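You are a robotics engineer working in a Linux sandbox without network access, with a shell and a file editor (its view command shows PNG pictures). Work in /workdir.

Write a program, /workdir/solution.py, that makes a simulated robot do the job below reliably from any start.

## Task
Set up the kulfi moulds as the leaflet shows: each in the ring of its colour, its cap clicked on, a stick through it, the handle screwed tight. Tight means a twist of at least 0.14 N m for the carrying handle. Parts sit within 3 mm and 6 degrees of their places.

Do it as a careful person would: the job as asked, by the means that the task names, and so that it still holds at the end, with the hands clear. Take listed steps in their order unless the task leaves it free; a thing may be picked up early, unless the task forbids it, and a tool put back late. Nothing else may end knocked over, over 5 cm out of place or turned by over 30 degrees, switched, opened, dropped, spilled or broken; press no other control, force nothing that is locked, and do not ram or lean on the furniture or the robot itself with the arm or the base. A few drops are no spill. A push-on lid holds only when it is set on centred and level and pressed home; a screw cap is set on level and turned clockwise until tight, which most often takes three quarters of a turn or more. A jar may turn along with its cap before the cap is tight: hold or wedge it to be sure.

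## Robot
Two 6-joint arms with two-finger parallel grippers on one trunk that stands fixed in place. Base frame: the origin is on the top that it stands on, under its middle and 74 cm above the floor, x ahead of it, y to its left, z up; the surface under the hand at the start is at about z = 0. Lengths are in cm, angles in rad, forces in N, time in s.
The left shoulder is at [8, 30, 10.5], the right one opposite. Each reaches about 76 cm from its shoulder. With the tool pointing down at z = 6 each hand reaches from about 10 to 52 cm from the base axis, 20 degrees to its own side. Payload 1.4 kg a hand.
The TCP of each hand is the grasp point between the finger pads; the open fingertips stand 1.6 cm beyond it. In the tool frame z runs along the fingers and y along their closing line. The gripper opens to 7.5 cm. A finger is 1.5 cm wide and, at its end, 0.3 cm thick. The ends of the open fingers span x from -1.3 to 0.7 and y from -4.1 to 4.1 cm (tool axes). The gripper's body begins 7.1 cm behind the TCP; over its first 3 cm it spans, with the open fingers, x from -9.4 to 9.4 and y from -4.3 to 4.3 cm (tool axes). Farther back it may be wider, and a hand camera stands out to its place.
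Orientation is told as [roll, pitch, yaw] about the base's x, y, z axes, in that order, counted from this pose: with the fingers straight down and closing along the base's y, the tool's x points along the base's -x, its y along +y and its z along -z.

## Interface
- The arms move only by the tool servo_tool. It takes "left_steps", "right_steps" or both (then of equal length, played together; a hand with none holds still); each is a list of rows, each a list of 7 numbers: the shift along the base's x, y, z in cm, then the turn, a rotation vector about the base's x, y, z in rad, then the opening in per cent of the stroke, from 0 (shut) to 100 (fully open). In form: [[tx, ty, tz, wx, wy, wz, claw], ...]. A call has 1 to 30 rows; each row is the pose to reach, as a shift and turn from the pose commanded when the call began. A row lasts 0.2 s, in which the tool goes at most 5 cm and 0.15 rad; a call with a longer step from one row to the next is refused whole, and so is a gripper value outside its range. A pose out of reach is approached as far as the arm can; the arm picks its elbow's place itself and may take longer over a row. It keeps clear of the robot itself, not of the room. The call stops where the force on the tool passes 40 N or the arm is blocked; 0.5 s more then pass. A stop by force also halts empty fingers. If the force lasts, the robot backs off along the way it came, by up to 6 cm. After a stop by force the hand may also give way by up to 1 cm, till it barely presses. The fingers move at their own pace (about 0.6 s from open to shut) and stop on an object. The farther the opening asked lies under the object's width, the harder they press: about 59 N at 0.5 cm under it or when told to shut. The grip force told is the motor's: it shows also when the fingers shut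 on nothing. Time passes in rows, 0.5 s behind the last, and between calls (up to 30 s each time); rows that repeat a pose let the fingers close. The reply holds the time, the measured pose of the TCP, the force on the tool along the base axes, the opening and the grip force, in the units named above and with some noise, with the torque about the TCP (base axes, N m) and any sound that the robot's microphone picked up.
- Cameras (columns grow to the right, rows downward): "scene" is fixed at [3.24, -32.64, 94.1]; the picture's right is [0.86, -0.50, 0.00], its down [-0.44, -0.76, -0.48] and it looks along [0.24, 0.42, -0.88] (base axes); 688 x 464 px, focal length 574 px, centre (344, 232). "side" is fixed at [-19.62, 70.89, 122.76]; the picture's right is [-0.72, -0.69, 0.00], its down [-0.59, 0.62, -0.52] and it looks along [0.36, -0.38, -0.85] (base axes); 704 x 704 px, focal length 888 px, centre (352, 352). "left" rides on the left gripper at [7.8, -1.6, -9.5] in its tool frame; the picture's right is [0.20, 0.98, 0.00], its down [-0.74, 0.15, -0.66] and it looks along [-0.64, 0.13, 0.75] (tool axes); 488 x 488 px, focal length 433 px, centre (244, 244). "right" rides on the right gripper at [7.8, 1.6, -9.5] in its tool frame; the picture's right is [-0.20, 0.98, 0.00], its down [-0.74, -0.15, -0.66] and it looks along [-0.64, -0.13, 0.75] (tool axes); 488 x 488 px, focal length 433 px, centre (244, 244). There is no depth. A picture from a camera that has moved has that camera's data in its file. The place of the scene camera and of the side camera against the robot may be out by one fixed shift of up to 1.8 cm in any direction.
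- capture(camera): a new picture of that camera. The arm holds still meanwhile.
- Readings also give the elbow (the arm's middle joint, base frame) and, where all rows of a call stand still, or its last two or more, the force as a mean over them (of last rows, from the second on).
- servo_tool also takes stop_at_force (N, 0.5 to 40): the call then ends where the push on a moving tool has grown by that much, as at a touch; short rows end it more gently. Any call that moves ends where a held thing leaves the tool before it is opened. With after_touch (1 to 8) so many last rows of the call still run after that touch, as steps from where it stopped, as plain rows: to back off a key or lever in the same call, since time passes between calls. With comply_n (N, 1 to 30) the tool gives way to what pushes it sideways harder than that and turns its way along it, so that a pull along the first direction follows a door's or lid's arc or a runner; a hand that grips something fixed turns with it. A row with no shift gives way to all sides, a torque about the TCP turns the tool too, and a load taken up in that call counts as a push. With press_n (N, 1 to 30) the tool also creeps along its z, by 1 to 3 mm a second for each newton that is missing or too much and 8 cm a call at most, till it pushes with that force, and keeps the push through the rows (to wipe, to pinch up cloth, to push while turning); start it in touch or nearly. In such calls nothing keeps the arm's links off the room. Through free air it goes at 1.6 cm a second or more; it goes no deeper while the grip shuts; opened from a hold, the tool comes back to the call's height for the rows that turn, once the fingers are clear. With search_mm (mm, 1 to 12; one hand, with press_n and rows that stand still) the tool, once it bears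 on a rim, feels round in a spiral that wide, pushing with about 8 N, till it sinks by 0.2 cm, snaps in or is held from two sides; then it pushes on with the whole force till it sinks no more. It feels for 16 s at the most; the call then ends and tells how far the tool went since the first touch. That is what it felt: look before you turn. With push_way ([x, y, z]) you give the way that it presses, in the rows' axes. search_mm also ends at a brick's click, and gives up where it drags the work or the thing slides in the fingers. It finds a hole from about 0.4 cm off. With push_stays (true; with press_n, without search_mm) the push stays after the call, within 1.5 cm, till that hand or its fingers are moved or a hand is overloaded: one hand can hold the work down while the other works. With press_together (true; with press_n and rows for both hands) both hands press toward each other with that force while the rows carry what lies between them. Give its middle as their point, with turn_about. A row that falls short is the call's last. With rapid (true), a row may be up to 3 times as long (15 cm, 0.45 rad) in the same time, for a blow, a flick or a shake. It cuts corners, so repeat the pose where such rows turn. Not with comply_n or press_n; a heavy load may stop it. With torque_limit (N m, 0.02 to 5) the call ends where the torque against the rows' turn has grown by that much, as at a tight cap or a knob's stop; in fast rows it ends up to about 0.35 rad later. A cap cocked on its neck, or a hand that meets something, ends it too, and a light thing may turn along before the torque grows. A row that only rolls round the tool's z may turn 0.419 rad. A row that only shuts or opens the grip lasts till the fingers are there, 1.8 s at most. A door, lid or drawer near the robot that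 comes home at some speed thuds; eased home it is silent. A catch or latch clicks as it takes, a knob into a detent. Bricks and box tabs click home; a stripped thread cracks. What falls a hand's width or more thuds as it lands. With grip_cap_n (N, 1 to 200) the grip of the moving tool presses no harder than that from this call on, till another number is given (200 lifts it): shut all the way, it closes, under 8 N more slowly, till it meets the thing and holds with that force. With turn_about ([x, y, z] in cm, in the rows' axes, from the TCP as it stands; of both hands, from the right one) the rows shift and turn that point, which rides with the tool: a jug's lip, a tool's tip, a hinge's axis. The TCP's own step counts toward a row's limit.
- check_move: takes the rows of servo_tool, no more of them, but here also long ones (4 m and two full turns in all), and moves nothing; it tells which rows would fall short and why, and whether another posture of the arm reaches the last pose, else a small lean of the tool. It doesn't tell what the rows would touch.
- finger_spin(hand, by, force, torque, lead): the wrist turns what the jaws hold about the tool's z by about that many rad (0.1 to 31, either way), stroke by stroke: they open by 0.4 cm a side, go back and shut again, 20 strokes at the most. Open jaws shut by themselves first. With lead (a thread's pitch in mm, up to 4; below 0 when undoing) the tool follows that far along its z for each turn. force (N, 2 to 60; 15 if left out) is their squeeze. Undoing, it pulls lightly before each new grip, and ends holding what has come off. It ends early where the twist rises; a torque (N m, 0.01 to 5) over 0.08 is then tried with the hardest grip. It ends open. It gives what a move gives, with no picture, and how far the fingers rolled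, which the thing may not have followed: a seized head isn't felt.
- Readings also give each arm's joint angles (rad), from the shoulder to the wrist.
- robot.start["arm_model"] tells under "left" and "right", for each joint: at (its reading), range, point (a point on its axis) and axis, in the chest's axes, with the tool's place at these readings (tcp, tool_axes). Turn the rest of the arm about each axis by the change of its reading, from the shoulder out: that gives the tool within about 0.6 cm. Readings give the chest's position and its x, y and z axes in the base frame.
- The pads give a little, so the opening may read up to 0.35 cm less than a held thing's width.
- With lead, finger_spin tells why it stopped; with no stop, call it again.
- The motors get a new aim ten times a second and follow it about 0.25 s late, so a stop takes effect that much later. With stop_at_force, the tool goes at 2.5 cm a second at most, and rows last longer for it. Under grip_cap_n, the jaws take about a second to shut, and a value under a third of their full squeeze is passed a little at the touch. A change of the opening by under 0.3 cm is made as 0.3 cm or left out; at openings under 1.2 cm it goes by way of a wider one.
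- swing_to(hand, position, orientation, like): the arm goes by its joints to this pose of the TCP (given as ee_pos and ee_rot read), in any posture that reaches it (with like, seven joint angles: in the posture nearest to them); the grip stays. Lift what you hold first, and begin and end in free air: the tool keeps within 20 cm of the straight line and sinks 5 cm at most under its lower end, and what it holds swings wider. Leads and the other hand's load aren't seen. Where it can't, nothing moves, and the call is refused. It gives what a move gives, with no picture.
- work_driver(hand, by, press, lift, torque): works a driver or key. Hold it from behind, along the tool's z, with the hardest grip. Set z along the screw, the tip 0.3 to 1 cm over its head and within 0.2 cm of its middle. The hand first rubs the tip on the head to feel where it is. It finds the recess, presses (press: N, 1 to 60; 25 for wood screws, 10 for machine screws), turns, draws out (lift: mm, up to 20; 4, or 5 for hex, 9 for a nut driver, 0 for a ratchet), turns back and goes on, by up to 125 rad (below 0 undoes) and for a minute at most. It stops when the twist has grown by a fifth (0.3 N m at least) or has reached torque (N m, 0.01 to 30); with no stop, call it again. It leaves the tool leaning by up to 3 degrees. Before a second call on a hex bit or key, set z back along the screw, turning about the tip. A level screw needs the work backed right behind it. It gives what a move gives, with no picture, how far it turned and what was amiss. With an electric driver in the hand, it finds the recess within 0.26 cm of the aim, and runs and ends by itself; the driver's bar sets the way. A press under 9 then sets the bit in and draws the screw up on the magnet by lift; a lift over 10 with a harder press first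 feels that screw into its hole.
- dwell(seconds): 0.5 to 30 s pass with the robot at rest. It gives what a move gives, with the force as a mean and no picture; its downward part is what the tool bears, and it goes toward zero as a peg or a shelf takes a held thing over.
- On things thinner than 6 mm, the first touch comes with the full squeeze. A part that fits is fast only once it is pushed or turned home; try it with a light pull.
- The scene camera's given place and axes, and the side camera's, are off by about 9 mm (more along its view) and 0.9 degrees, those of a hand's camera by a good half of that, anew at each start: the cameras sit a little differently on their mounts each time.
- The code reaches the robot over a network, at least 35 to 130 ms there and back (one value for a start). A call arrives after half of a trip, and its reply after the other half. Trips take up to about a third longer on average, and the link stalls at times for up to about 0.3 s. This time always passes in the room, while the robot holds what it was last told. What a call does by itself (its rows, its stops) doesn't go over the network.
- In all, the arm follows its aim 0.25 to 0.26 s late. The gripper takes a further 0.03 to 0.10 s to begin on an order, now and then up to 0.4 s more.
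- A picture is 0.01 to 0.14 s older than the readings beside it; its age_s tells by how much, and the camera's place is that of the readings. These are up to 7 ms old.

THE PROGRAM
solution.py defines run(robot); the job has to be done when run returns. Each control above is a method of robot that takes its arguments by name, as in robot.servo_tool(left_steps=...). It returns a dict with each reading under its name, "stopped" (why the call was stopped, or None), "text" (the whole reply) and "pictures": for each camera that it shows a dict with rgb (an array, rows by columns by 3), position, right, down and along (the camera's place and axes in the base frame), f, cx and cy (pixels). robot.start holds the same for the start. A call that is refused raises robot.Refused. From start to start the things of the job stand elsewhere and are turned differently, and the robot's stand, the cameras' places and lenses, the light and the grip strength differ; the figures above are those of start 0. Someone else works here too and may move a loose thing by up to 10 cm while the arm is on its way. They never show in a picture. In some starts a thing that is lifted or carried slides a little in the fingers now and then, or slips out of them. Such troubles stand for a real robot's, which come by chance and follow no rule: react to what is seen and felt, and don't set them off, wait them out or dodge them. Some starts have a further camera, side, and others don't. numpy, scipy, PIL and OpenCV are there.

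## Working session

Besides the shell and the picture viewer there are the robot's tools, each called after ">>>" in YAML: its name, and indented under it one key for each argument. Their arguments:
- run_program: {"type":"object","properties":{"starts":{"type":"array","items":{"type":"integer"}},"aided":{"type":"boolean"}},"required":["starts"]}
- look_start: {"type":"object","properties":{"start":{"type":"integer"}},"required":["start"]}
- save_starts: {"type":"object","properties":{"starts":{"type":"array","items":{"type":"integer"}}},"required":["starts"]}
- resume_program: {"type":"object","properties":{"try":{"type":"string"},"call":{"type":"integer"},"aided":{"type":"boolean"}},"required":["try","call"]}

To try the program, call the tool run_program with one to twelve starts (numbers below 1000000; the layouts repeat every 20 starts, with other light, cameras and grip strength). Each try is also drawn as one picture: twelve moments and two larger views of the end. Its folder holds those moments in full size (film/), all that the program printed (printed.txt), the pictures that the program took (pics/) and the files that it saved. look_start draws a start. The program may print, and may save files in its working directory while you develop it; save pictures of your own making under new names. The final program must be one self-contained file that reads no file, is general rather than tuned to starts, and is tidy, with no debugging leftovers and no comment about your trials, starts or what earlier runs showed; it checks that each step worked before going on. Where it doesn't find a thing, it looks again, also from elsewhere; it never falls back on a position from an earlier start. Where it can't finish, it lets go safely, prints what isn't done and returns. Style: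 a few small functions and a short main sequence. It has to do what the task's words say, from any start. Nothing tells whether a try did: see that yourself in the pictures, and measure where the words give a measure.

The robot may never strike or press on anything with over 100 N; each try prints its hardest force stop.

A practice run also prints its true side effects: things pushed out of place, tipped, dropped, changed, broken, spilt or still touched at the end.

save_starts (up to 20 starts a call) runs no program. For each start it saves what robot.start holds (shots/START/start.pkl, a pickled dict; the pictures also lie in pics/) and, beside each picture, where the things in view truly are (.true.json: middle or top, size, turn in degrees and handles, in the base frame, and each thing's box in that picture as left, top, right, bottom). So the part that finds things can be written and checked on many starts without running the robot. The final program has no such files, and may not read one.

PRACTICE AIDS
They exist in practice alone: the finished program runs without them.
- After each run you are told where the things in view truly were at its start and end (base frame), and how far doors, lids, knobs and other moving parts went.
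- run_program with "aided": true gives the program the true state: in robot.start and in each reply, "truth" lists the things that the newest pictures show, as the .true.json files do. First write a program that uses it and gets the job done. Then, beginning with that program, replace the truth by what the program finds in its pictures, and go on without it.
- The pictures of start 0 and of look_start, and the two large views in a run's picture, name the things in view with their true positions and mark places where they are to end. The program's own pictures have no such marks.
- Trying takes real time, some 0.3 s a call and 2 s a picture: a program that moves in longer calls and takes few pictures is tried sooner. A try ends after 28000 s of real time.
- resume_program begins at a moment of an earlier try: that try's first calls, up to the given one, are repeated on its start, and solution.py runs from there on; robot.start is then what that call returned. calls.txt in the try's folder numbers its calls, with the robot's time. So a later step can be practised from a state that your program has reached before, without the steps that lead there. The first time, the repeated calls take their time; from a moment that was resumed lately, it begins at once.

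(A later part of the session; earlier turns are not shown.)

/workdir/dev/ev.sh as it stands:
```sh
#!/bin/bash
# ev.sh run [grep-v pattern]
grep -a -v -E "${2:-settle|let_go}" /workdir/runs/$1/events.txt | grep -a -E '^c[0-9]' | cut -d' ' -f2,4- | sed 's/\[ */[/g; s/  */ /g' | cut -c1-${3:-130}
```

View /workdir/v/m.png

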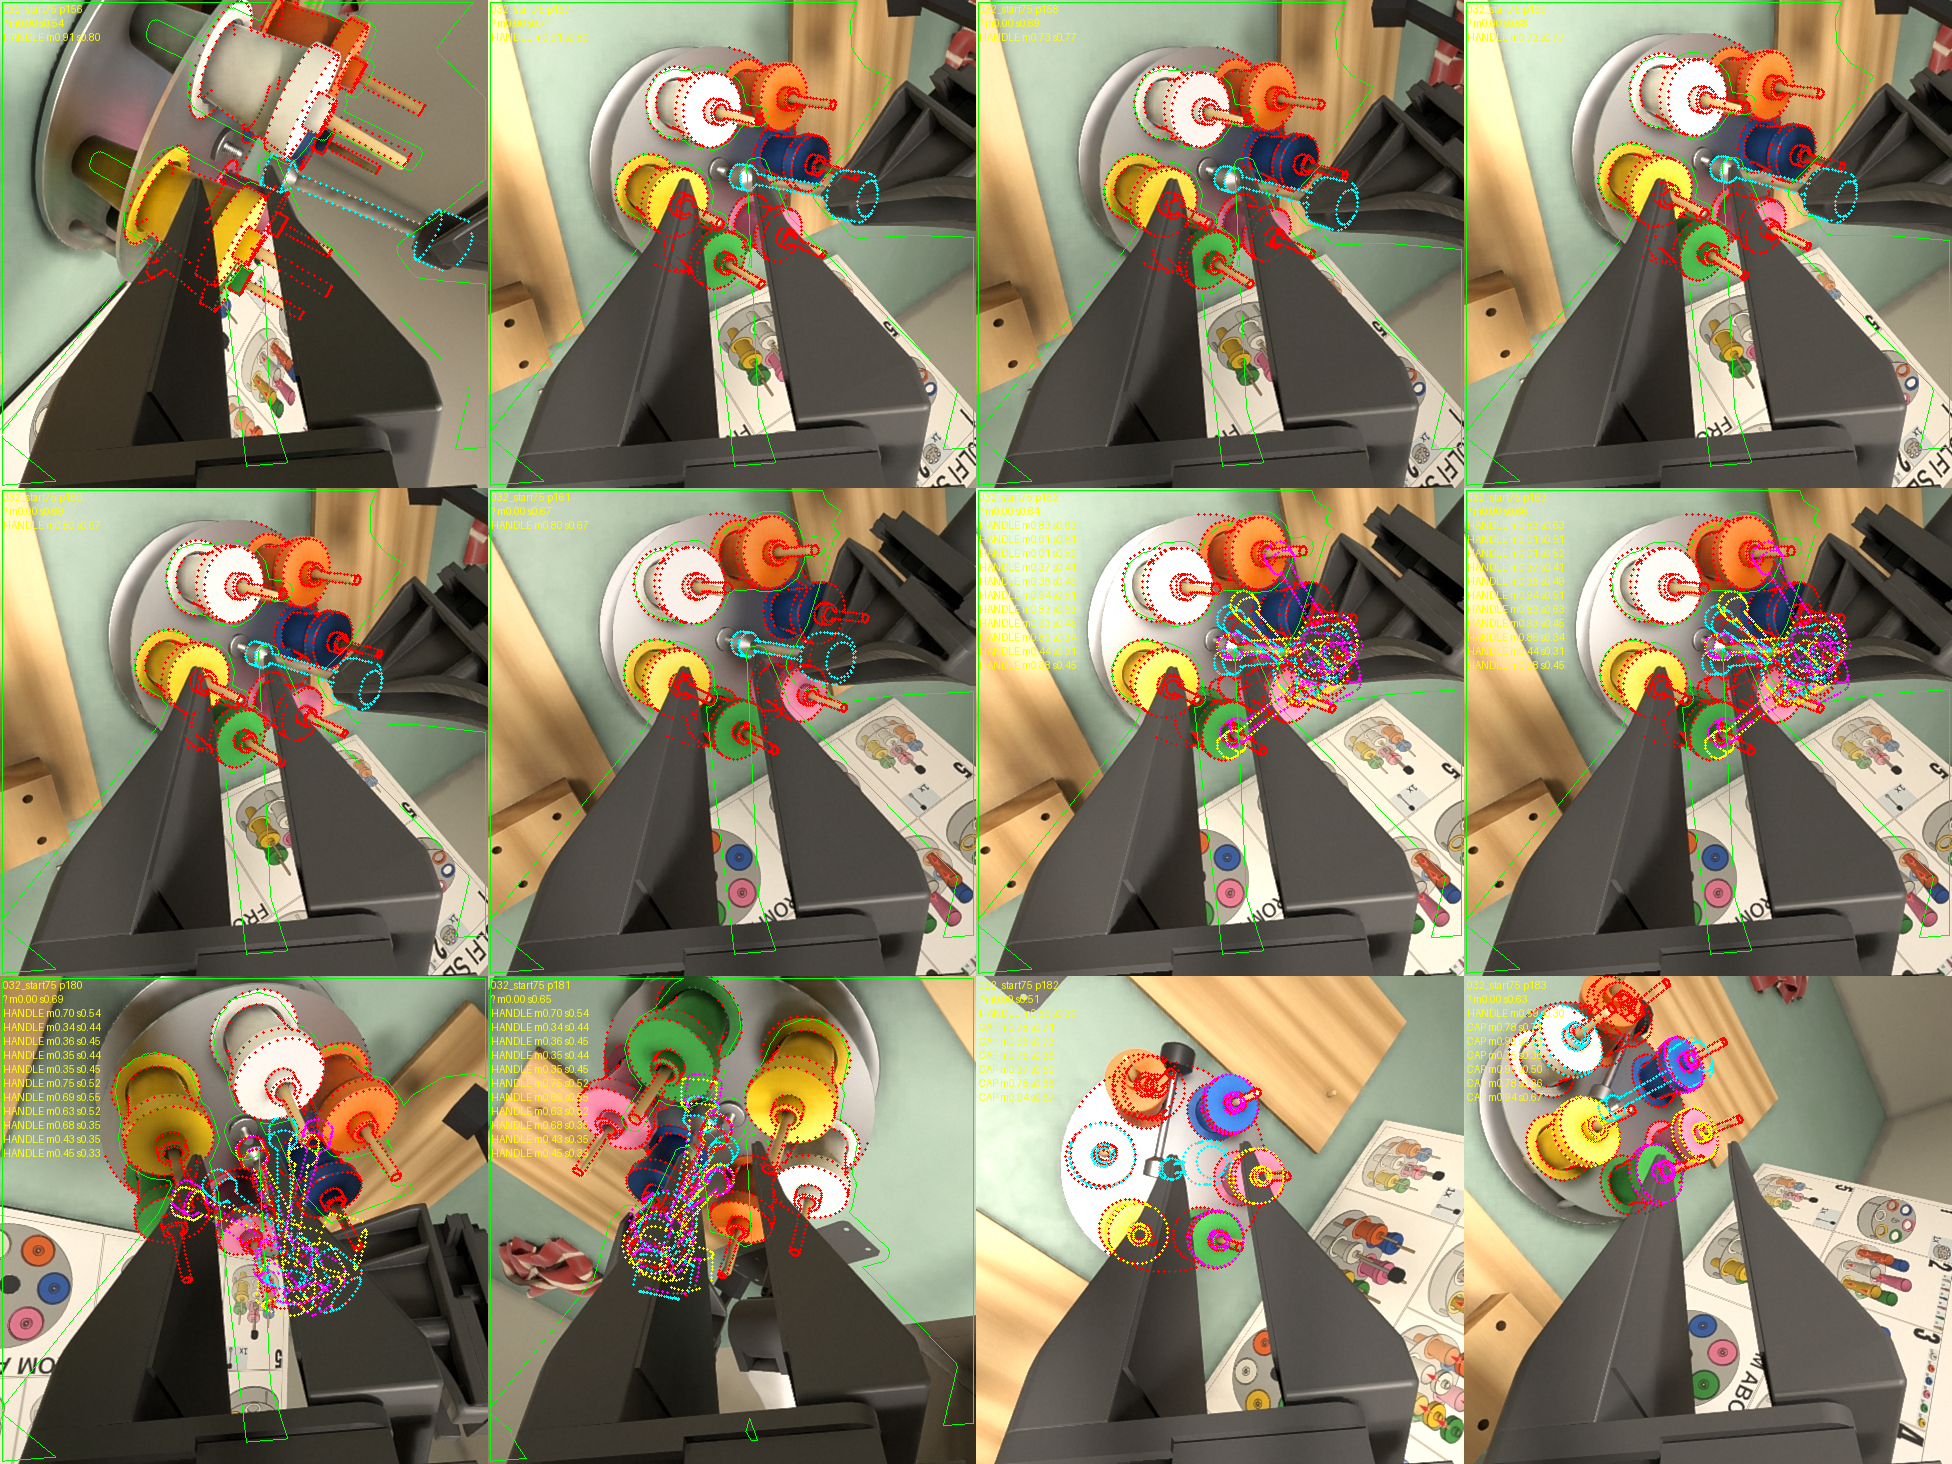

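```bash
cd /workdir && for s in 63 66 72 54 59 50; do echo == $s; dev/ev.sh 032_start$s "let_go|fit |settle|inspect|spot|search" 110 | sed -n '/MOVE.*handle.*False/,$p' | grep -v ' turn .*False' | head -40 | cut -d' ' -f2- | tr '\n' '|' | fold -w 4000; echo; done
```

```text
== 63
MOVE 25 call 826 handle left 2.9 False 0.0|.take handle left cost 2.9 tilt 13 w 3.04 held [-0.77 0. 11.12]|.find_seat [-0.66 -0.65 1.96 1.32 0.06 -0.11] tilt 31|.watch [-15.05 -26.27 22.25]|.watch [12.52 -22.17 7.77]|miss [-0.38 0.09] 1.66 [-0. -1.05]|.watch [-11.84 -21.17 20.25]|miss [0.03 -0.09] 1.15 [-0.28 -0.3 ]|ready [0.02 -0.04 6.68] [0.2 0.6 -1.4]|dipped [-0.28 0.13 5.84] [-0.3 -1.4 -1.4]|enter [-0.28 0.13 5.84] [-0.3 -1.4 -1.4]|handle [-0.36 0.28 5.57] [2.2 -4. 3.4]|## stopped in row 13 (left hand): the torque grew by the amount asked; the commanded pose is now the meas|turn 49 True [0.01 0.11 -0.07]|## stopped in row 3 (left hand): the torque grew by the amount asked; the commanded pose is now the measu|turn 51 True [-0.04 0.16 -0.04]|## stopped in row 3 (left hand): the torque grew by the amount asked; the commanded pose is now the measu|turn 310 True [0.15 0.12 -0.06]|## stopped in row 3 (left hand): the torque grew by the amount asked; the commanded pose is now the measu|turn 452 True [-0.16 0.04 -0.05]|## stopped in row 14 (left hand): the torque grew by the amount asked; the commanded pose is now the meas|turn 1495 True [-0.13 0.2 -0.29]|## stopped in row 3 (left hand): the torque grew by the amount asked; the commanded pose is now the measu|turn 1498 True [-0.09 0.18 -0.28]|## stopped in row 4 (left hand): the torque grew by the amount asked; the commanded pose is now the measu|wrench [-0.14 -0.14 -0.25]|cpu 106 MB 275|
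== 66
MOVE 30 call 944 handle left 4.0 False 0.0|.take handle left cost 4.0 tilt 25 w 3.03 held [-0.58 0. 11.08]|.find_seat [-0.65 -0.06 1.57 1.36 0.05 -0.12] tilt 18|.watch [-13.62 -22.22 4.76]|.watch [-15.42 -18.76 28.71]|miss [-0.99 -0. ] 1.69 [2.62 5.45]|.watch [-15.29 -18.93 28.8 ]|miss [0.18 0.09] 0.68 [-0.53 -0.53]|.watch [-15.29 -18.93 28.8 ]|miss [-0.16 -0.23] 0.91 [-0.83 0.23]|.watch [-15.29 -18.93 28.8 ]|miss [-0.23 -0. ] 0.82 [0.18 0.03]|.watch [-15.29 -18.93 28.8 ]|miss [-0.24 -0.33] 1.46 [0.67 0.2 ]|ready [0.21 -0.24 7.34] [-1. -0.5 0.5]|dipped [1.61 -1.16 7.15] [-2.2 1.6 6. ]|enter [1.61 -1.16 7.15] [-2.2 1.6 6. ]|.watch [-15.29 -18.93 28.8 ]|miss [-2.06 0.21] 3.35 [7.12 9.62]|.watch [-12.75 -15.88 24. ]|miss [-0.26 -0.27] 1.23 [1.13 1.25]|.watch [-12.75 -15.88 24. ]|miss [-0.03 -0.09] 0.88 [-0.35 -1.43]|ready [0.32 -0.19 7.41] [-1.6 1.1 2.3]|dipped [1.62 -0.91 7.36] [-2.5 1.2 5.7]|enter [1.62 -0.91 7.36] [-2.5 1.2 5.7]|.watch [-12.75 -15.88 24. ]|miss [-0.01 1.53] 0.52 [2.08 3.49]|.watch [-16.37 -9.93 32.29]|miss [0.92 0.8 ] -0.11 [-2.3 -1.25]|.watch [-11.82 -21.32 20.31]|miss [-0.32 0.14] 1.32 [1.48 1.92]|.watch [-27.07 -4.91 25.56]|miss [0.21 0.19] 0.54 [-0.78 -1.6 ]|.watch [-11.7 -21.17 20.23]|miss [-0.19 -0.16] 0.72 [-1.03 -0.85]|ready [-0.05 -0.04 6.62] [-0.9 0.5 0.2]|dipped [0.19 -0.24 6.1 ] [-2.9 0.5 1.5]|enter [0.19 -0.24 6.1 ] [-2.9 0.5 1.5]|handle [0.15 -0.13 5.84] [-2.2 1.4 7.5]|
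== 72
MOVE 26 call 798 handle left 3.7 False 0.0|.take handle left cost 3.7 tilt 30 w 3.05 held [-0.63 0. 11.05]|.find_seat [-0.53 -0.18 1.67 1.41 -0.01 -0.01] tilt 17|.watch [-13.62 -22.14 4.81]|.watch [-15.38 -18.98 28.85]|miss [-0.73 0.13] 1.75 [1.36 4.31]|.watch [12.71 -22.04 7.83]|miss [0.06 0.12] 0.81 [-0.43 -0.75]|.watch [-14.24 -23.27 25.53]|miss [0.04 0.09] 0.8 [-0.79 -0.77]|ready [0.07 -0.08 7.01] [-0.3 0. 0.7]|dipped [-0.22 -0.03 5.87] [1.7 0.6 -0.7]|enter [-0.22 -0.03 5.87] [1.7 0.6 -0.7]|handle [-0.17 0.15 5.76] [3.5 -0.7 6. ]|## stopped in row 12 (left hand): the torque grew by the amount asked; the commanded pose is now the meas|turn 53 True [0.14 0.36 -0.06]|## stopped in row 3 (left hand): the torque grew by the amount asked; the commanded pose is now the measu|turn 54 True [0.05 0. -0.03]|## stopped in row 17 (left hand): the torque grew by the amount asked; the commanded pose is now the meas|turn 669 True [-0.03 0.1 -0.04]|## stopped in row 4 (left hand): the torque grew by the amount asked; the commanded pose is now the measu|turn 1072 True [0.07 -0.08 -0.08]|## stopped in row 3 (left hand): the torque grew by the amount asked; the commanded pose is now the measu|turn 1209 True [0.02 -0.11 -0.05]|## stopped in row 28 (left hand): the torque grew by the amount asked; the commanded pose is now the meas|turn 1486 True [0.12 -0.02 -0.25]|## stopped in row 3 (left hand): the torque grew by the amount asked; the commanded pose is now the measu|turn 1489 True [0.09 0.01 -0.29]|## stopped in row 4 (left hand): the torque grew by the amount asked; the commanded pose is now the measu|wrench [0.01 -0.13 -0.26]|cpu 87 MB 293|
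== 54
MOVE 28 call 979 handle left 4.2 False 0.0|.take handle left cost 4.2 tilt 24 w 3.02 held [-0.63 0. 11.07]|.find_seat [-0.61 -0.19 1.7 1.22 -0.04 0.1 ] tilt 23|.watch [-15.14 -26.41 22.2 ]|.watch [6.81 -21.42 30.23]|miss [-0.24 0.3 ] 1.84 [-1.22 -2.1 ]|.watch [-15.13 -18.96 28.66]|miss [0.02 -0. ] 0.83 [-0.22 0.8 ]|ready [0.02 0.14 6.69] [-0.9 1. -0.9]|dipped [0.98 -0.4 6.58] [-2.7 1.1 1.5]|enter [0.98 -0.4 6.58] [-2.7 1.1 1.5]|.watch [12.46 -22.14 7.84]|miss [-0.2 0.42] 1.67 [1.57 0.31]|.watch [-14.42 -23.2 25.81]|miss [-0.04 -0.05] 0.66 [-0.39 -0.19]|ready [-0.05 -0. 6.41] [0.2 0. 0.1]|dipped [-0.21 0.07 5.85] [0.9 -0.4 1.2]|enter [-0.21 0.07 5.85] [0.9 -0.4 1.2]|handle [-0.34 0.08 5.69] [1.3 -0.4 5. ]|## stopped in row 9 (left hand): the torque grew by the amount asked; the commanded pose is now the measu|turn 38 True [0.04 -0.01 -0.06]|## stopped in row 6 (left hand): the torque grew by the amount asked; the commanded pose is now the measu|turn 1229 True [-0.05 0.12 -0.06]|## stopped in row 17 (left hand): the torque grew by the amount asked; the commanded pose is now the meas|turn 1433 True [-0.16 0.12 -0.27]|## stopped in row 3 (left hand): the torque grew by the amount asked; the commanded pose is now the measu|turn 1435 True [-0.1 -0.22 -0.2 ]|## stopped in row 3 (left hand): the torque grew by the amount asked; the commanded pose is now the measu|turn 1455 True [0. -0.16 -0.24]|## stopped in row 7 (left hand): the torque grew by the amount asked; the commanded pose is now the measu|wrench [0. -0.19 -0.28]|cpu 154 MB 260|
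== 59
MOVE 9 call 365 handle left 6.1 False 0.0|MOVE 10 call 365 white cap left 2.8 False 0.4|.take white cap left cost 2.8 tilt 7 w 4.92 held [-0.22 0. 1.64]|.find_seat [-0.84 -0.04 1.73 1.38 -0. 0.24] tilt 7|miss [0.04 0.04] 1.54 [0.18 -0.06]|ready [0.04 -0.05 9.89] [-0.8 0.1 0.9]|dipped [0.14 -0.26 9.02] [-0.8 1. 8.7]|enter [0.14 -0.26 9.02] [-0.8 1. 8.7]|press [0.14 -0.28 8.99] [-0.8 0.8 12.4]|## None ['heard: snap']|press [0.14 -0.29 8.84] [-1.5 1.4 17.2]|MOVE 11 call 487 yellow cap left 2.9 False 0.3|.take yellow cap left cost 2.9 tilt 14 w 5.02 held [-0.46 0. 1.57]|.find_seat [-0.75 0.13 1.56 1.32 -0.13 0.67] tilt 13|miss [0.14 0.28] 1.44 [0.02 0.35]|miss [0.07 -0.03] 1.61 [-0.81 -0.46]|ready [0.04 -0.09 9.79] [-0.5 0.7 0.3]|dipped [0.02 -0.1 8.96] [-1. 1.3 1.7]|enter [0.02 -0.1 8.96] [-1. 1.3 1.7]|press [0.02 0.01 8.89] [-0.9 1.1 6.4]|press [-0.01 0.01 8.85] [-0.1 0.6 12.6]|press [-0.04 0.05 8.79] [0.2 0.1 18.2]|## None ['heard: snap']|press [-0.11 0.09 8.65] [0.6 -0.2 21.4]|MOVE 12 call 520 pink cap left 4.5 False 0.2|.take pink cap left cost 4.5 tilt 25 w 5.02 held [-0.49 0. 1.58]|.find_seat [-0.35 0.2 1.48 1.41 0.1 -0.48] tilt 7|miss [-0.02 0.07] 1.54 [0.19 -0.24]|ready [-0.19 0.01 9.81] [-1.3 0.4 1.2]|dipped [-0.24 -0.01 8.98] [0.7 0.5 2.2]|enter [-0.24 -0.01 8.98] [0.7 0.5 2.2]|press [-0.23 0.01 8.94] [-1.8 0.5 8.2]|press [-0.22 0.02 8.91] [-0.9 0.2 11.9]|press [-0.24 -0. 8.87] [0.3 0.6 17. ]|## None ['heard: snap']|press [-0.25 -0.02 8.74] [0.4 -0.2 21.5]|MOVE 13 call 551 blue cap right 3.5 [8. 15.94 0. ] 2.8|.take blue cap right cost 3.5 tilt 32 w 4.98 held [-0.37 0. 1.74]|MOVE 14 call 568 blue cap left 2.8 False 0.1|.take blue cap left cost 2.8 tilt 7 w 4.98 held [-0.34 0. 1.68]|
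== 50
MOVE 24 call 763 handle right 7.8 False 0.0|## None ['stops so far: 3, the hardest at 40 N']|## None ['stops so far: 3, the hardest at 40 N']|## None ['stops so far: 3, the hardest at 40 N']|## None ['stops so far: 3, the hardest at 40 N']|## None ['stops so far: 3, the hardest at 40 N']|## None ['stops so far: 3, the hardest at 40 N']|## None ['stops so far: 3, the hardest at 40 N']|## None ['stops so far: 3, the hardest at 40 N']|## None ['stops so far: 3, the hardest at 40 N']|## None ['stops so far: 3, the hardest at 40 N']|## None ['stops so far: 3, the hardest at 40 N']|## None ['stops so far: 3, the hardest at 40 N']|.take handle right cost 7.8 tilt 17 w 3.06 held [-0.76 0. 10.92]|## None ['stops so far: 3, the hardest at 40 N']|.find_seat [0.51 -0.54 1.93 1.24 -0.09 0.11] tilt 30|## None ['stops so far: 3, the hardest at 40 N']|## None ['stops so far: 3, the hardest at 40 N']|## None ['stops so far: 3, the hardest at 40 N']|.watch [-17.06 29.09 21.47]|## None ['stops so far: 3, the hardest at 40 N']|## None ['stops so far: 3, the hardest at 40 N']|.watch [-15.93 18.68 28.85]|miss [-1.75 1.27] 2.69 [-0.63 2.4 ]|## None ['stops so far: 3, the hardest at 40 N']|## None ['stops so far: 3, the hardest at 40 N']|## None ['stops so far: 3, the hardest at 40 N']|## None ['stops so far: 3, the hardest at 40 N']|## None ['stops so far: 3, the hardest at 40 N']|## None ['stops so far: 3, the hardest at 40 N']|## None ['stops so far: 3, the hardest at 40 N']|## None ['stops so far: 3, the hardest at 40 N']|.watch [-12.98 15.86 24.01]|miss [-0.31 -0.19] 1.49 [0.01 0.43]|## None ['stops so far: 3, the hardest at 40 N']|## None ['stops so far: 3, the hardest at 40 N']|.watch [-12.98 15.86 24.01]|miss [-0.31 0.23] 1.12 [-0.85 0.65]|## None ['stops so far: 3, the hardest at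 40 N']|## None ['stops so far: 3, the hardest at 40 N']|
```

```bash
cd /workdir && P='settle|let_go|ready|dipped|enter|fit |spot|press|inspect'; echo 78; dev/ev.sh 032_start78 "$P" 130 | sed -n '/MOVE.*stick/,$p' | tail -n +30 | head -130
```

```text
78
p169 .take green stick left cost 1.1 tilt 30 w 0.48 held [-0.47 0. 6.75]
p170 .find_seat [-0.29 -0.35 1.84 1.08 0.02 -0.09] tilt 30
p170 .watch [-6.19 -24.96 7.17]
p172 miss [-0.5 0.22] 2.61 [0.08 1.98]
p174 miss [-0.13 0.01] 0.57 [0.43 0.36]
p176 miss [-0.03 0. ] 0.57 [0.75 0.45]
p176 stick [-0.01 0.03 7.58] [0.8 -1.1 1.6]
p176 MOVE 20 call 773 orange stick left 2.1 False 0.1
p178 .take orange stick left cost 2.1 tilt 30 w 0.48 held [-0.44 0. 6.69]
p179 .find_seat [-0.29 -0.75 1.98 1.4 0.18 -0.41] tilt 30
p179 .watch [0.9 -25.53 7. ]
p179 FAILED the orange stick has turned in the fingers
p185 .find_seat [-0.65 -0.69 1.97 1.35 0.19 -0.42] tilt 30
p185 .watch [-6.19 -24.61 7.25]
p187 miss [-0.07 0.09] 1.72 [1.19 1.67]
p189 miss [0.06 -0.1 ] 0.56 [-0.51 -0.97]
p189 stick [0.07 -0.04 7.68] [-1.3 -1.4 1. ]
p189 MOVE 21 call 834 orange stick left 4.9 False 0.0
p191 .take orange stick left cost 4.9 tilt 30 w 0.48 held [-0.44 0. 6.76]
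p192 .find_seat [-0.24 -0.76 1.98 1.39 0.17 -0.36] tilt 31
p192 .watch [6.19 -24.74 7.19]
p192 FAILED the orange stick has turned in the fingers
p199 .find_seat [-0.19 -0.75 1.98 1.38 0.14 -0.33] tilt 30
p199 .watch [-6.05 -24.08 7.39]
p199 FAILED the orange stick has turned in the fingers
p206 .find_seat [-0.27 -0.72 1.96 1.45 0.25 -0.55] tilt 29
p206 .watch [6.34 -24.8 7.32]
p206 FAILED the orange stick has turned in the fingers
p207 MOVE 22 call 908 orange stick right 19.4 False 0.0
p208 FAILED the orange stick can't be taken as planned
p208 MOVE 23 call 913 orange stick right 31.8 False 2.4
p210 FAILED something is in the way of taking the orange stick
p210 MOVE 24 call 924 orange stick right 16.7 [26.77 -2.76 1.2 ] 1.7
p212 .take orange stick right cost 16.7 tilt 4 w 0.48 held [-1.75 0. 6.84]
p213 MOVE 25 call 948 orange stick right 19.6 False 0.0
p214 FAILED the orange stick can't be taken as planned
p214 MOVE 26 call 950 orange stick right 29.3 False 1.7
p216 .take orange stick right cost 29.3 tilt 1 w 0.48 held [-1.57 0. 4.22]
p217 .find_seat [1.67 0.53 1.12 0.62 -0.76 0.72] tilt 59
p217 FAILED the left hand can't get a view of the orange stick
p225 .find_seat [1.67 0.54 1.11 0.63 -0.74 0.73] tilt 58
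p225 FAILED the left hand can't get a view of the orange stick
p232 .find_seat [1.67 0.54 1.1 0.64 -0.74 0.73] tilt 58
p232 FAILED the left hand can't get a view of the orange stick
p233 MOVE 27 call 1019 orange stick right 30.1 False 1.0
p234 FAILED the orange stick can't be taken as planned
p234 MOVE 28 call 1021 orange stick left 23.3 [21.23 56.79 1.2 ] 1.9
p237 .take orange stick left cost 23.3 tilt 1 w 0.44 held [1.94 0. 7.01]
p238 MOVE 29 call 1046 orange stick left 6.0 [28.77 -2.76 1.2 ] 0.8
p240 search orange stick 1 0.34 
p240 FAILED the orange stick isn't where it was
p258 search orange stick 10 0.73 
p258 MOVE 30 call 1050 orange stick left 6.5 [17.25 2.02 1.2 ] 0.8
p260 .take orange stick left cost 6.5 tilt 13 w 0.48 held [-1.52 0. 6.67]
p261 MOVE 31 call 1111 orange stick right 28.7 False 0.9
p263 .take orange stick right cost 28.7 tilt 37 w 0.46 held [-1. 0. 5.12]
p264 .find_seat [1.28 0.64 0.81 0.79 0.25 -0.15] tilt 45
p264 FAILED the left hand can't get a view of the orange stick
p271 .find_seat [1.29 0.66 0.8 0.81 0.23 -0.14] tilt 44
p271 FAILED the left hand can't get a view of the orange stick
p279 .find_seat [1.3 0.61 0.88 0.77 0.23 -0.12] tilt 44
p279 FAILED the left hand can't get a view of the orange stick
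p280 MOVE 32 call 1183 orange stick right 38.7 False 1.0
p281 FAILED the orange stick can't be taken as planned
p281 MOVE 33 call 1186 orange stick right 46.1 False 0.8
p283 .take orange stick right cost 46.1 tilt 15 w 0.48 held [-1.46 0. 4.45]
p284 .find_seat [1.75 0.44 1.29 0.48 -0.87 0.72] tilt 65
p284 FAILED the left hand can't get a view of the orange stick
p292 .find_seat [1.68 0.5 1.2 0.52 -0.79 0.69] tilt 62
p292 FAILED the left hand can't get a view of the orange stick
p299 Traceback (most recent call last):
p299 cpu 129 MB 279
```

```bash
cd /workdir && P='settle|let_go|ready|dipped|enter|fit |spot|press|find_seat|miss|watch'; echo 67; dev/ev.sh 032_start67 "$P" 150 | head -150 | cut -c1-125
```

```text
67
p7 cal left [29.99 15.92 0. ] [4.3 1.7 2.1 1.2 1.5 1.3] None
p13 cal right [30.47 15.9 0. ] [1.6 1.5 5.6 1.4 1.7 1.5] None
p13 cal right [30. 15.92 0. ] [1.6 1.6 5.5 1.3 2.1 1.3] None
p27 search pink mould 26 0.72 
p27 search blue mould 26 0.65 
p27 search orange mould 26 0.76 
p27 search yellow mould 26 0.68 
p27 search green mould 26 0.74 
p27 search pink cap 26 0.53 
p27 search blue cap 26 0.83 
p27 search orange cap 26 0.32 
p27 search yellow cap 26 0.59 
p27 search green cap 26 0.79 
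p27 search white mould 26 0.69 
p27 search white cap 26 0.61 
p27 search handle 26 0.53 
p31 search pink cap 30 0.41 
p31 search orange cap 30 0.3 
p31 search handle 30 0.53 
p35 search pink cap 34 0.49 
p35 search orange cap 34 0.22 
p45 search orange cap 44 0.22 
p55 MOVE 0 call 137 white mould left 0.6 False 0.1
p57 .take white mould left cost 0.6 tilt 25 w 4.1 held [-0.1 0. 7.21]
p59 MOVE 1 call 163 blue mould left 0.6 False 0.1
p61 .take blue mould left cost 0.6 tilt 25 w 4.16 held [-0.21 0. 7.37]
p63 MOVE 2 call 191 pink mould left 1.2 False 0.1
p65 .take pink mould left cost 1.2 tilt 15 w 4.16 held [-0.23 0. 7.32]
p68 MOVE 3 call 223 yellow mould left 3.8 False 0.0
p70 .take yellow mould left cost 3.8 tilt 15 w 4.12 held [-0.14 0. 7.44]
p72 MOVE 4 call 250 green mould left 8.8 False 0.0
p74 .take green mould left cost 8.8 tilt 24 w 4.16 held [-0.23 0. 7.08]
p76 MOVE 5 call 283 orange mould left 5.6 [30. 31.52 2.03] 1.1
p78 .take orange mould left cost 5.6 tilt 1 w 4.2 held [-0.22 0. 7.02]
p79 MOVE 6 call 300 orange mould left 2.6 False 0.0
p81 .take orange mould left cost 2.6 tilt 35 w 4.16 held [-0.09 0. 7.13]
p87 inspect pink mould 0.75 0.99 [0.01 0.1 -0.33]
p87 inspect blue mould 0.67 0.98 [-0.02 0.14 -0.32]
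p87 inspect orange mould 0.68 0.98 [0.13 0.05 -0.45]
p87 inspect white mould 0.77 0.99 [-0.05 0.04 0.1 ]
p87 inspect yellow mould 0.78 0.99 [0.2 0.17 -0.3 ]
p87 inspect green mould 0.73 0.99 [0.17 0.26 -0.3 ]
p87 MOVE 7 call 333 green mould left 1.1 False 0.0
p89 .take green mould left cost 1.1 tilt 26 w 4.12 held [-0.13 0. 7.45]
p90 .straighten green mould
p93 inspect pink mould 0.76 0.99 [-0.04 0.03 -0.04]
p93 inspect blue mould 0.69 0.99 [-0.02 0.15 -0.12]
p93 inspect orange mould 0.68 0.99 [0.14 0.05 -0.2 ]
p93 inspect white mould 0.73 0.99 [0.16 0.19 -0.11]
p93 inspect yellow mould 0.76 0.99 [0.16 0.19 -0.1 ]
p93 inspect green mould 0.74 0.99 [0.19 0.2 -0.18]
p93 MOVE 9 call 367 handle left 4.3 [40.28 35.64 1.85] 1.5
p95 .take handle left cost 4.3 tilt 5 w 0.7 held [0.99 0. 5.26]
p106 search orange cap 10 None None
p116 search orange cap 20 None None
p126 search orange cap 30 None None
p136 MOVE 10 call 385 yellow cap left 3.0 False 0.3
p137 search yellow cap 1 0.59 
p138 ## None ["left hand out of reach, approached as far as the arm can: row 3 (row 3: the arm would meet the robot's body; s
p138 FAILED the left arm was stopped: out of reach
p138 MOVE 11 call 484 pink cap left 3.9 False 0.3
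p140 .take pink cap left cost 3.9 tilt 20 w 4.96 held [-0.31 0. 1.83]
p142 ## None ['heard: snap']
p142 MOVE 12 call 510 blue cap left 4.4 False 0.2
p144 .take blue cap left cost 4.4 tilt 0 w 5.02 held [-0.17 0. 1.71]
p147 ## None ['heard: snap']
p147 MOVE 13 call 546 white cap right 6.0 False 0.2
p149 .take white cap right cost 6.0 tilt 41 w 4.98 held [-0.72 0. 1.77]
p157 FAILED the white cap doesn't go in
p161 inspect white mould 0.78 0.6 [0.03 0.09 -0.4 ]
p165 FAILED the white cap doesn't go in
p169 inspect white mould 0.71 0.73 [0.25 0.24 -0.44]
p173 ## None ['heard: snap']
p173 MOVE 14 call 730 green cap right 3.4 [22. -8.08 0.9 ] 2.8
p175 .take green cap right cost 3.4 tilt 8 w 5.02 held [0.03 0. 1.61]
p176 MOVE 15 call 746 green cap left 2.7 False 0.2
p178 .take green cap left cost 2.7 tilt 6 w 4.9 held [-0.48 0. 1.55]
p181 ## None ['heard: snap']
p181 MOVE 16 call 777 yellow cap right 4.6 [22. -8.08 0.9 ] 1.6
p183 .take yellow cap right cost 4.6 tilt 11 w 5.04 held [0. 0. 1.62]
p184 MOVE 17 call 794 yellow cap left 3.1 False 0.1
p186 .take yellow cap left cost 3.1 tilt 6 w 5.02 held [-0.73 0. 1.58]
p190 ## None ['heard: snap']
p200 search orange cap 10 None None
p210 search orange cap 20 None None
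p220 search orange cap 30 None None
p233 inspect orange cap 0.33 0.77 [-0.14 -0.05 -0.59]
p233 FAILED the orange cap doesn't lie about
p243 search orange cap 10 None None
p253 search orange cap 20 None None
p263 search orange cap 30 0.25 
p276 inspect orange cap 0.34 0.96 [-0.09 -0.55 -0.34]
p276 FAILED the orange cap doesn't lie about
p286 search orange cap 10 None None
p296 search orange cap 20 None None
p306 search orange cap 30 None None
p319 inspect orange cap 0.33 0.76 [-0.38 -0.14 -0. ]
p319 FAILED the orange cap doesn't lie about
p329 search orange cap 10 0.53 
p329 MOVE 21 call 1145 orange cap left 2.6 False 0.1
p331 .take orange cap left cost 2.6 tilt 6 w 5.02 held [-0.49 0. 1.56]
p333 ## None ['heard: snap']
p336 inspect pink cap 0.78 0.99 [0.03 -0.01 0.07]
p336 inspect blue cap 0.75 0.99 [-0.04 0.11 0.02]
p336 inspect orange cap 0.74 0.83 [0.15 0.12 -0.07]
p336 inspect white cap 0.64 0.97 [0.12 0.07 0.08]
p336 inspect yellow cap 0.78 0.99 [0.23 0.17 -0.11]
p336 inspect green cap 0.82 0.99 [0.15 0.16 -0.02]
p336 MOVE 23 call 1203 pink stick left 1.3 False 0.2
p338 .take pink stick left cost 1.3 tilt 37 w 0.47 held [-0.27 0. 6.33]
p345 stick [0.04 -0.01 7.6 ] [-0.4 -1.3 1.2]
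p345 MOVE 24 call 1246 blue stick left 0.5 False 0.2
p347 .take blue stick left cost 0.5 tilt 30 w 0.49 held [-0.4 0. 6.85]
p356 stick [-0.06 -0. 7.58] [0.7 0.1 1.7]
p356 MOVE 25 call 1291 green stick left 2.1 False 0.1
p358 .take green stick left cost 2.1 tilt 36 w 0.47 held [-0.63 0. 6.13]
p363 stick [0.09 0.02 7.6 ] [1.5 1.6 1. ]
p363 MOVE 26 call 1330 orange stick left 1.4 False 0.1
p365 .take orange stick left cost 1.4 tilt 30 w 0.49 held [-0.46 0. 6.75]
p370 stick [-0.03 0.01 7.66] [2.6 -1.6 0.8]
p370 MOVE 27 call 1367 yellow stick left 2.1 False 0.1
p372 .take yellow stick left cost 2.1 tilt 30 w 0.49 held [-0.27 0. 6.73]
p377 stick [0.01 -0.01 7.67] [2.2 -0.7 1.6]
p377 MOVE 28 call 1405 white stick right 2.2 False 0.0
p377 Traceback (most recent call last):
p377 cpu 101 MB 352
```

View /workdir/runs/032_start67/film.png

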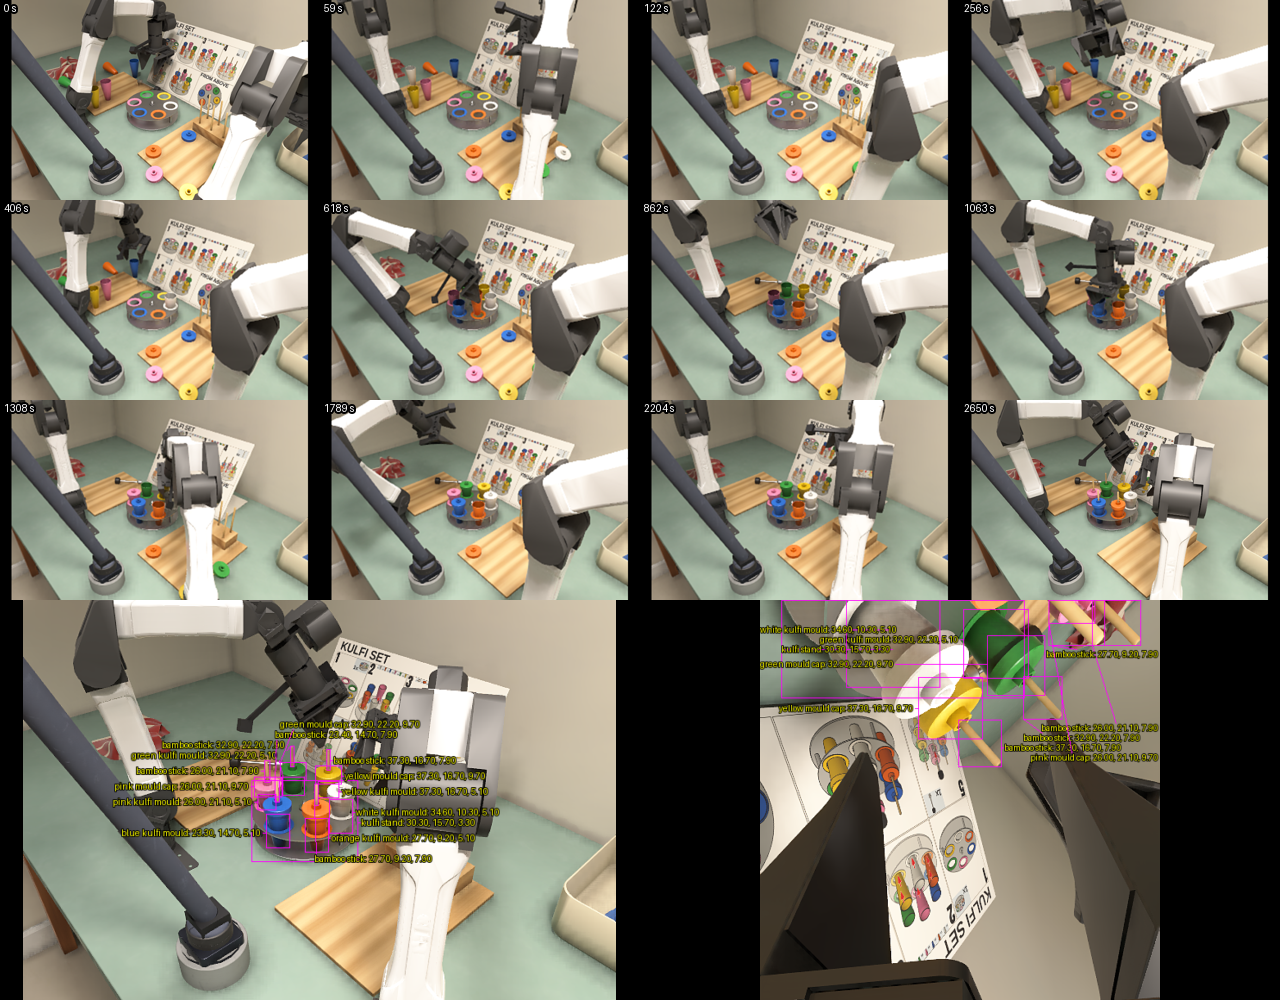

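```bash
cd /workdir && cat src/40_vision.py | sed -n 1,110p; cat src/45_eyes.py; sed -n 1,30p dev/t_stick.py; cat dev/t_survey.py
```

```text
# ---------------------------------------------------------------- pictures

def camera_pose(picture):
    pose = shift(picture["position"])
    pose[:3, :3] = Rotation.from_matrix(np.array([picture["right"], picture["down"], picture["along"]]).T).as_matrix()
    return pose


def sample(image, uv, mode=cv2.INTER_LINEAR):
    """The image at pixel places; 0 outside it."""
    flat = uv.reshape(-1, 2).astype(np.float32)
    rows = np.pad(flat, ((0, 256 - len(flat) % 256), (0, 0))).reshape(-1, 256, 2)
    values = cv2.remap(image, rows, None, mode).reshape((-1,) + image.shape[2:])
    return values[:len(flat)].reshape(uv.shape[:-1] + image.shape[2:])


COLOURS = ["pink", "blue", "orange", "white", "yellow", "green"]     # the rings' order, counter-clockwise
SHADES = {  # lines in the plane of log(red / green) and log(blue / green), counted from the grey of the fingers
    "pink": [(0.12, 0.22), (0.5, 0.3), (0.8, 0.42), (0.55, 0.1)], "blue": [(-0.22, 0.38), (-0.9, 0.85)],
    "orange": [(0.36, -0.18), (0.55, -0.65), (0.75, -1.4), (1.1, -0.5)], "white": [(-0.06, 0.14), (0, 0), (0.07, -0.08)],
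    "yellow": [(0, -0.55), (0.2, -0.9), (0.25, -2.2)], "green": [(-0.42, -0.28), (-1, -0.85), (-0.45, -0.7)],
    "wood": [(0.09, -0.17), (0.2, -0.32), (0.32, -0.45)], "table": [(-0.2, 0.04), (-0.145, 0), (-0.1, -0.12)], "red": [(0.72, -0.03), (1.1, -0.03)]}


def shade_table():
    cells = grid(np.arange(-125, 125), np.arange(-125, 125)) * 0.02
    gaps = np.array([np.min([np.linalg.norm(cells - p, axis=1) for a, b in zip(line, line[1:]) for p in np.linspace(a, b, 12)], 0) for line in SHADES.values()])
    odds = np.exp((gaps.min(0) - gaps) / 0.025)
    return dict(zip(SHADES, (odds / odds.sum(0)).astype(np.float32)))


SHADE_TABLE = shade_table()


def chroma(rgb):
    logs = np.log(rgb + np.float32(10))
    return logs[..., ::2] - logs[..., 1:2]


class View:
    """A picture, the pose of its camera, and the part of it that nothing known hides."""

    def __init__(self, picture, pose, grey=0):
        self.picture, self.rgb, self.pose, self.f = picture, np.asarray(picture["rgb"]), pose, picture["f"]
        self.centre = np.array([picture["cx"], picture["cy"]]) - 0.5
        self.image = cv2.GaussianBlur(500 * (self.rgb + np.float32(4))**0.7, (0, 0), 0.85).astype(np.uint16)
        self.grey, self.free = grey, np.pad(np.ones(np.array(self.rgb.shape[:2]) - 4, np.uint8), 2)

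    def pixels(self, points):
        local = (points - pos(self.pose)) @ self.pose[:3, :3]
        return self.centre + self.f * local[..., :2] / np.maximum(local[..., 2:], 0.3)

    @cached_property
    def cells(self):
        """Each pixel's place in the SHADE_TABLE; glare on wood counts as wood."""
        smooth = cv2.blur(self.rgb.astype(np.float32), (3, 3))
        cells = np.clip((chroma(smooth) - self.grey) / 0.02 + 125.5, 0, 249).astype(int) @ [250, 1]
        glare = (SHADE_TABLE["table"][cells] > 0.5) & (smooth[..., 0] > 240) & (smooth[..., 2] < 235)
        return np.where(glare, SHADE_TABLE["wood"].argmax(), cells).astype(np.uint16)

    @cached_property
    def upright_lines(self):
        """How strongly each pixel lies on a thin upright line, from 0 to 255."""
        rays = np.dstack([(np.dstack(np.indices(self.free.shape)[::-1]) - self.centre) / self.f, np.ones_like(self.free)])
        along = unit(self.pose[2, :2] - rays[..., :2] * self.pose[2, 2]).astype(np.float32)[..., None]
        down, right = np.gradient(self.image / np.float32(100), axis=(0, 1))
        lines = np.linalg.norm(right * along[:, :, 1] - down * along[:, :, 0], axis=2) - np.linalg.norm(right * along[:, :, 0] + down * along[:, :, 1], axis=2)
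        return (255 * np.tanh(cv2.GaussianBlur(lines, (0, 0), 2.5).clip(0) / 5)).astype(np.uint8)

    @cached_property
    def thin_lines(self):
        """How strongly each pixel lies on a thin light or dark line, from 0 to 255."""
        closed, opened = (cv2.morphologyEx(self.image, way, np.ones((13, 13))).astype(np.float32) for way in (cv2.MORPH_CLOSE, cv2.MORPH_OPEN))
        lines = np.maximum(closed - self.image, self.image - opened).max(-1) / closed.max(-1)
        return (255 * np.tanh((cv2.GaussianBlur(lines, (0, 0), 1.5) - 0.065).clip(0) / 0.025)).astype(np.uint8)

    def tint(self, name, uv):
        """How well pixels match one of the SHADES, of which white takes in all greys, or black, an upright line or a thin line of wood."""
        if name == "black":
            light = self.image[::8, ::8][self.free[::8, ::8] > 0].max(-1)
            return self.tint("white", uv) * (3.2 - 4 / np.median(np.r_[light, 1]) * sample(self.image, uv).max(-1)).clip(0, 1)
        if name == "thin wood":
            return self.tint("wood", uv) * sample(self.thin_lines, uv) / 255
        return sample(self.upright_lines, uv) / 255 if name == "upright" else SHADE_TABLE[name][sample(self.cells, uv, cv2.INTER_NEAREST)]

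    def tinted(self, *names):
        """This view with nothing in it but the match to some shades."""
        view = copy.copy(self)
        view.image = 6000 * cv2.GaussianBlur(sum(SHADE_TABLE[name] for name in names)[self.cells], (0, 0), 1.5)[..., None]
        return view

    def without(self, solids, margin=3):
        """This view with convex solids, each given by points, blanked out."""
        view = copy.copy(self)
        view.free = self.free.copy()
        for points in solids:
            points = points[(points - pos(self.pose)) @ self.pose[:3, 2] > 1]
            if len(points) > 2:
                hull = cv2.convexHull(self.pixels(points).round().astype(np.int32))
                cv2.fillConvexPoly(view.free, hull, 0)
                cv2.polylines(view.free, [hull], True, 0, 2 * margin + 1)
        return view

    def edges(self, points, tangents, reach, slip=0):
        """For points of an outline: how far off the best edge lies (px), its strength, whether it is in sight, and the way searched."""
        uv = self.pixels(points)
        along = unit(self.pixels(points + 0.01 * tangents) - uv)
        across = along[:, ::-1] * [1, -1]


# ---------------------------------------------------------------- hand cameras

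# One finger, in the tool frame; y counts outward from its pad.
FINGER_CORNERS = np.array([[-5.19, 0.23, -3.74], [-0.69, -0.025, 1.36], [0.5, 0.035, 1.625], [0.65, 0.27, 1.55], [0.65, 0.76, -1.21], [0.67, 2.41, -5.2]])
FINGER_SECTIONS = np.array([[[x, y, z] for x, z in ends for y in (0, thick)] for ends, thick in [
    ([(0.66, 1.62), (-0.7, 1.62)], 0.27), ([(0.66, -1.2), (-2.95, -1.2)], 0.77), ([(0.7, -6), (-7, -6)], 2.9)]])
HOME = np.array([0, 0.44, 1.33, 1.38, 0, 0])    # the posture at which the readings of the tool's place are right


def hand_solids(width):
    fingers = [(FINGER_SECTIONS[i:i + 2].reshape(-1, 3) + [0, width / 2, 0]) * [1, side, 1] for i in (0, 1) for side in (1, -1)]
    return fingers + [grid([-5, 0.9], [-4.5, 4.5], [-7])]


def fit_fingers(view, width):
    """Fits the dark outline of the open fingers to a view whose pose is in the tool frame."""
    corners = [((FINGER_CORNERS + [0, width / 2, 0]) * [1, side, 1])[::side] for side in (1, -1)]
    points, tangents = np.concatenate([segment(a, b) for line in corners for a, b in zip(line, line[1:])], 1)
    across = unit(view.pixels(points + 0.01 * tangents) - view.pixels(points))[:, ::-1] * [4, -4]
    light = cv2.GaussianBlur(np.log(view.rgb.max(2) + np.float32(12)), (0, 0), 1.5)
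    shifts = grid(np.arange(-1.8, 1.9, 0.15), np.arange(-1.8, 1.9, 0.15), np.arange(-1.8, 1.9, 0.3))
    uv = view.pixels(points + shifts[:, None])
    contrast = np.tanh(2 * (sample(light, uv + across) - sample(light, uv - across))) * ((uv > 5) & (uv < len(light) - 6)).all(-1)
    guess = shift(pos(view.pose) + shifts[abs(contrast.mean(1)).argmax()])
    return Fit(Edged([np.stack([points - pos(view.pose), tangents])]), guess, [view], [0.5] * 3 + [0.5 * DEG] * 3, (6, 4, 3, 2, 2, 2))


class HandCamera:
    def __init__(self, arm):
        picture = arm.robot.start["pictures"][arm.side]
        self.arm = arm
        self.told = inv(forward(arm.nominal, arm.q)) @ camera_pose(picture)
        self.fingers = fit_fingers(View(picture, self.told), arm.width)
        self.mount = shift(pos(self.told)) @ inv(self.fingers.pose) @ self.told
        fingers = View(picture, self.mount).without(hand_solids(arm.width), 0)
        self.grey = np.median(chroma(fingers.rgb[fingers.free == 0]), 0)

    def view(self, picture, width):
        q = inverse(self.arm.nominal, camera_pose(picture) @ inv(self.told))
        view = View(picture, self.mount, self.grey).without(hand_solids(width))
        view.q, view.pose = q, self.arm.forward(q) @ self.mount
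        return view

    def calibrate(self, sightings, stand, slack):
        """Finds the arm's base and joint offsets and the camera's mount from (view, fit) pairs of the stand.

        Returns the stand's pose, which may lie by slack (cm) from the one given, and each sighting's misfit.
        """
        arm, q = self.arm, np.array([view.q for view, _ in sightings] + [HOME])
        cameras, seen = np.array([view.pose for view, _ in sightings]), np.array([fit.pose for _, fit in sightings])
        weights = inv(np.linalg.cholesky([2 * fit.spread + np.diag([0.05] * 3 + [0.002] * 3)**2 for _, fit in sightings]))
        mount_spread = np.linalg.cholesky(3 * self.fingers.spread)
        scales = np.r_[np.array([0.5, 0.7, 1.2, 2.5, 1.5, 2.3]) * DEG, 1, 1, 1, 0.3 * DEG, 0.4 * DEG, slack, slack, slack / 7]

        def misfit(x):
            offset, base, place = np.split(x[6:] * scales, [6, 11])
            arm.offset, arm.base = offset, nudged(arm.nominal, np.r_[base, 0] - [0, 0, 0, 0, 0.8 * DEG, 0])
            self.mount = shift(pos(self.told)) @ inv(nudged(self.fingers.pose, mount_spread @ x[:6])) @ self.told
            tools, pose = arm.forward(q), nudged(stand, [*place[:2], 0, 0, 0, place[2]])
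            errors = weights @ difference(seen, cameras @ inv(tools[:-1] @ self.mount) @ pose)[..., None]
            return np.r_[errors.ravel(), (pos(tools[-1]) - pos(forward(arm.nominal, HOME))) / 0.3, x], pose

        x = np.zeros(6 + len(scales))
        for round_ in range(9):
            errors, _ = misfit(x)
            sizes = np.linalg.norm(errors[:6 * len(seen)].reshape(-1, 6), axis=1)
            trust = np.r_[np.repeat(1 / np.hypot(1, sizes / max(5, 1.5 * np.median(sizes)))**(1 + (round_ > 3)), 6), np.ones(3 + len(x))]
            slopes = np.array([misfit(x + step)[0] - errors for step in 1e-4 * np.eye(len(x))]).T / 1e-4
            x -= np.linalg.lstsq(trust[:, None] * slopes, trust * errors, rcond=None)[0]
        return misfit(x)[1], sizes


def table_grey(view):
    """The chroma of a neutral grey in a fixed camera, judged by the green table."""
    uv = view.pixels(grid(np.arange(5, 50), np.arange(-30, 60), [0]))
    shades = chroma(sample(view.rgb, uv)[sample(view.free, uv) > 0])
    return np.median(shades[shades[:, 0] < np.percentile(shades[:, 0], 30)], 0) + [0.15, 0]
exec(open('/workdir/dev/off.py').read())
def Q(o,s):
    P=shift(o[s+'_ee_pos']);P[:3,:3]=Rotation.from_euler('xyz',o[s+'_ee_rot']).as_matrix();return inverse(BASES[s],P@turn(1,np.pi))
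def views_of(job,run,lg,ns):
    out=[]
    for n in ns:
        p=lg['pics'][n]
        if p['cam'] not in('left','right'): continue
        for h in job.hands: h.q=Q(p['read'],h.side);h.width=p['read'][h.side+'_grip_width']
        pic=dict(p['pic']);pic['rgb']=np.array(Image.open(picfile(run,lg,n)).convert('RGB'))
        out.append(job.look(job.hands[p['cam']=='right'],pic))
    return out
if __name__=='__main__' and len(sys.argv)>1:
    run,k=sys.argv[1],int(sys.argv[2]);job=offline(run,k);lg=L(run);sc=job.scene;views=views_of(job,run,lg,range(int(sys.argv[3]),int(sys.argv[4])+1))
    for s in sc.sticks:
        if not s.done: s.pose=None
    for s in [s for s in sc.sticks if not s.done]:
        t=time.time();f=sc.search(s,job.overhead(views));print(f and (round(f.merit,2),round(f.support,2),f.seen,placed(s,f.pose).middle,f.pose[:3,2]),round(time.time()-t,1))
        s.pose=f and f.pose
    print([(x['centre'],x['tilt']) for x in lg['pics'][int(sys.argv[4])]['truth'] if 'stick' in x['name'] and x['tilt']>20])
    o=job.overhead([sc.bare(v) for v in views]) if hasattr(sc,'bare') else None
    if o: m=o.map('thin wood',1.0);Image.fromarray((255*m[...,0]/(m[...,1]+.08)).astype(np.uint8)).resize((m.shape[1]*5,m.shape[0]*5)).save('/workdir/v/m.png')
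import sys;A=sys.argv[1:];sys.argv=['x']
exec(open('/workdir/dev/t_stick.py').read())
def tname(p): return p.shade+{'Mould':' kulfi mould','Cap':' mould cap'}.get(type(p).__name__,'?')
for run in A:
    if not os.path.exists(f'/workdir/runs/{run}/log.pkl'): continue
    lg=L(run)
    if 'survey' not in lg['views']: continue
    job=offline(run,0);sc=job.scene;T={}
    nmax=max(kv['n'] for kv in lg['views']['survey'])
    for p in lg['pics'][:nmax+1]:
        for t in p['truth'] or []: T[t['name']]=t
    views=[getview(run,kv,lg) for kv in lg['views']['survey']];o=job.overhead(views)
    parts=sc.moulds+sc.caps+[sc.handle]
    for p in parts: p.pose=None
    out=[];t0=time.time()
    for part in sorted(parts,key=lambda p:p.shade=='white'):
        t=([v for k,v in T.items() if ('handle' in k if part is sc.handle else k.startswith(part.shade) and ('cap' in k)==isinstance(part,Cap))]+[None])[0]
        fit=sc.search(part,o,8 if part.shade=='white' else 4)
        e=np.linalg.norm((placed(part,fit.pose).middle-t['centre'])[:2]) if fit and t else -1
        s=f"{str(part)[:9]} {fit.merit if fit else 0:.2f} e{e:.1f}"
        if part.shade=='white':
            pts=o.places+1.5*UP
            part.pose=fit.pose if fit and e<1.5 else None
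            if part.pose is not None:
                ghost=copy.copy(part);sc.parts.append(ghost);part.pose=None;f2=sc.search(part,o,8);sc.parts.pop();part.pose=ghost.pose
                s+=f" next {f2.merit if f2 else 0:.2f}"+(f" {placed(part,f2.pose).middle[:2].round()}" if f2 and f2.merit>.36 else '')
            out.append(s)
        else:
            part.pose=fit.pose if fit and fit.merit>.58 else None
            if not fit or fit.merit<.6 or e>1: out.append(s)
    print(run,' | '.join(out),round(time.time()-t0),flush=True)
```

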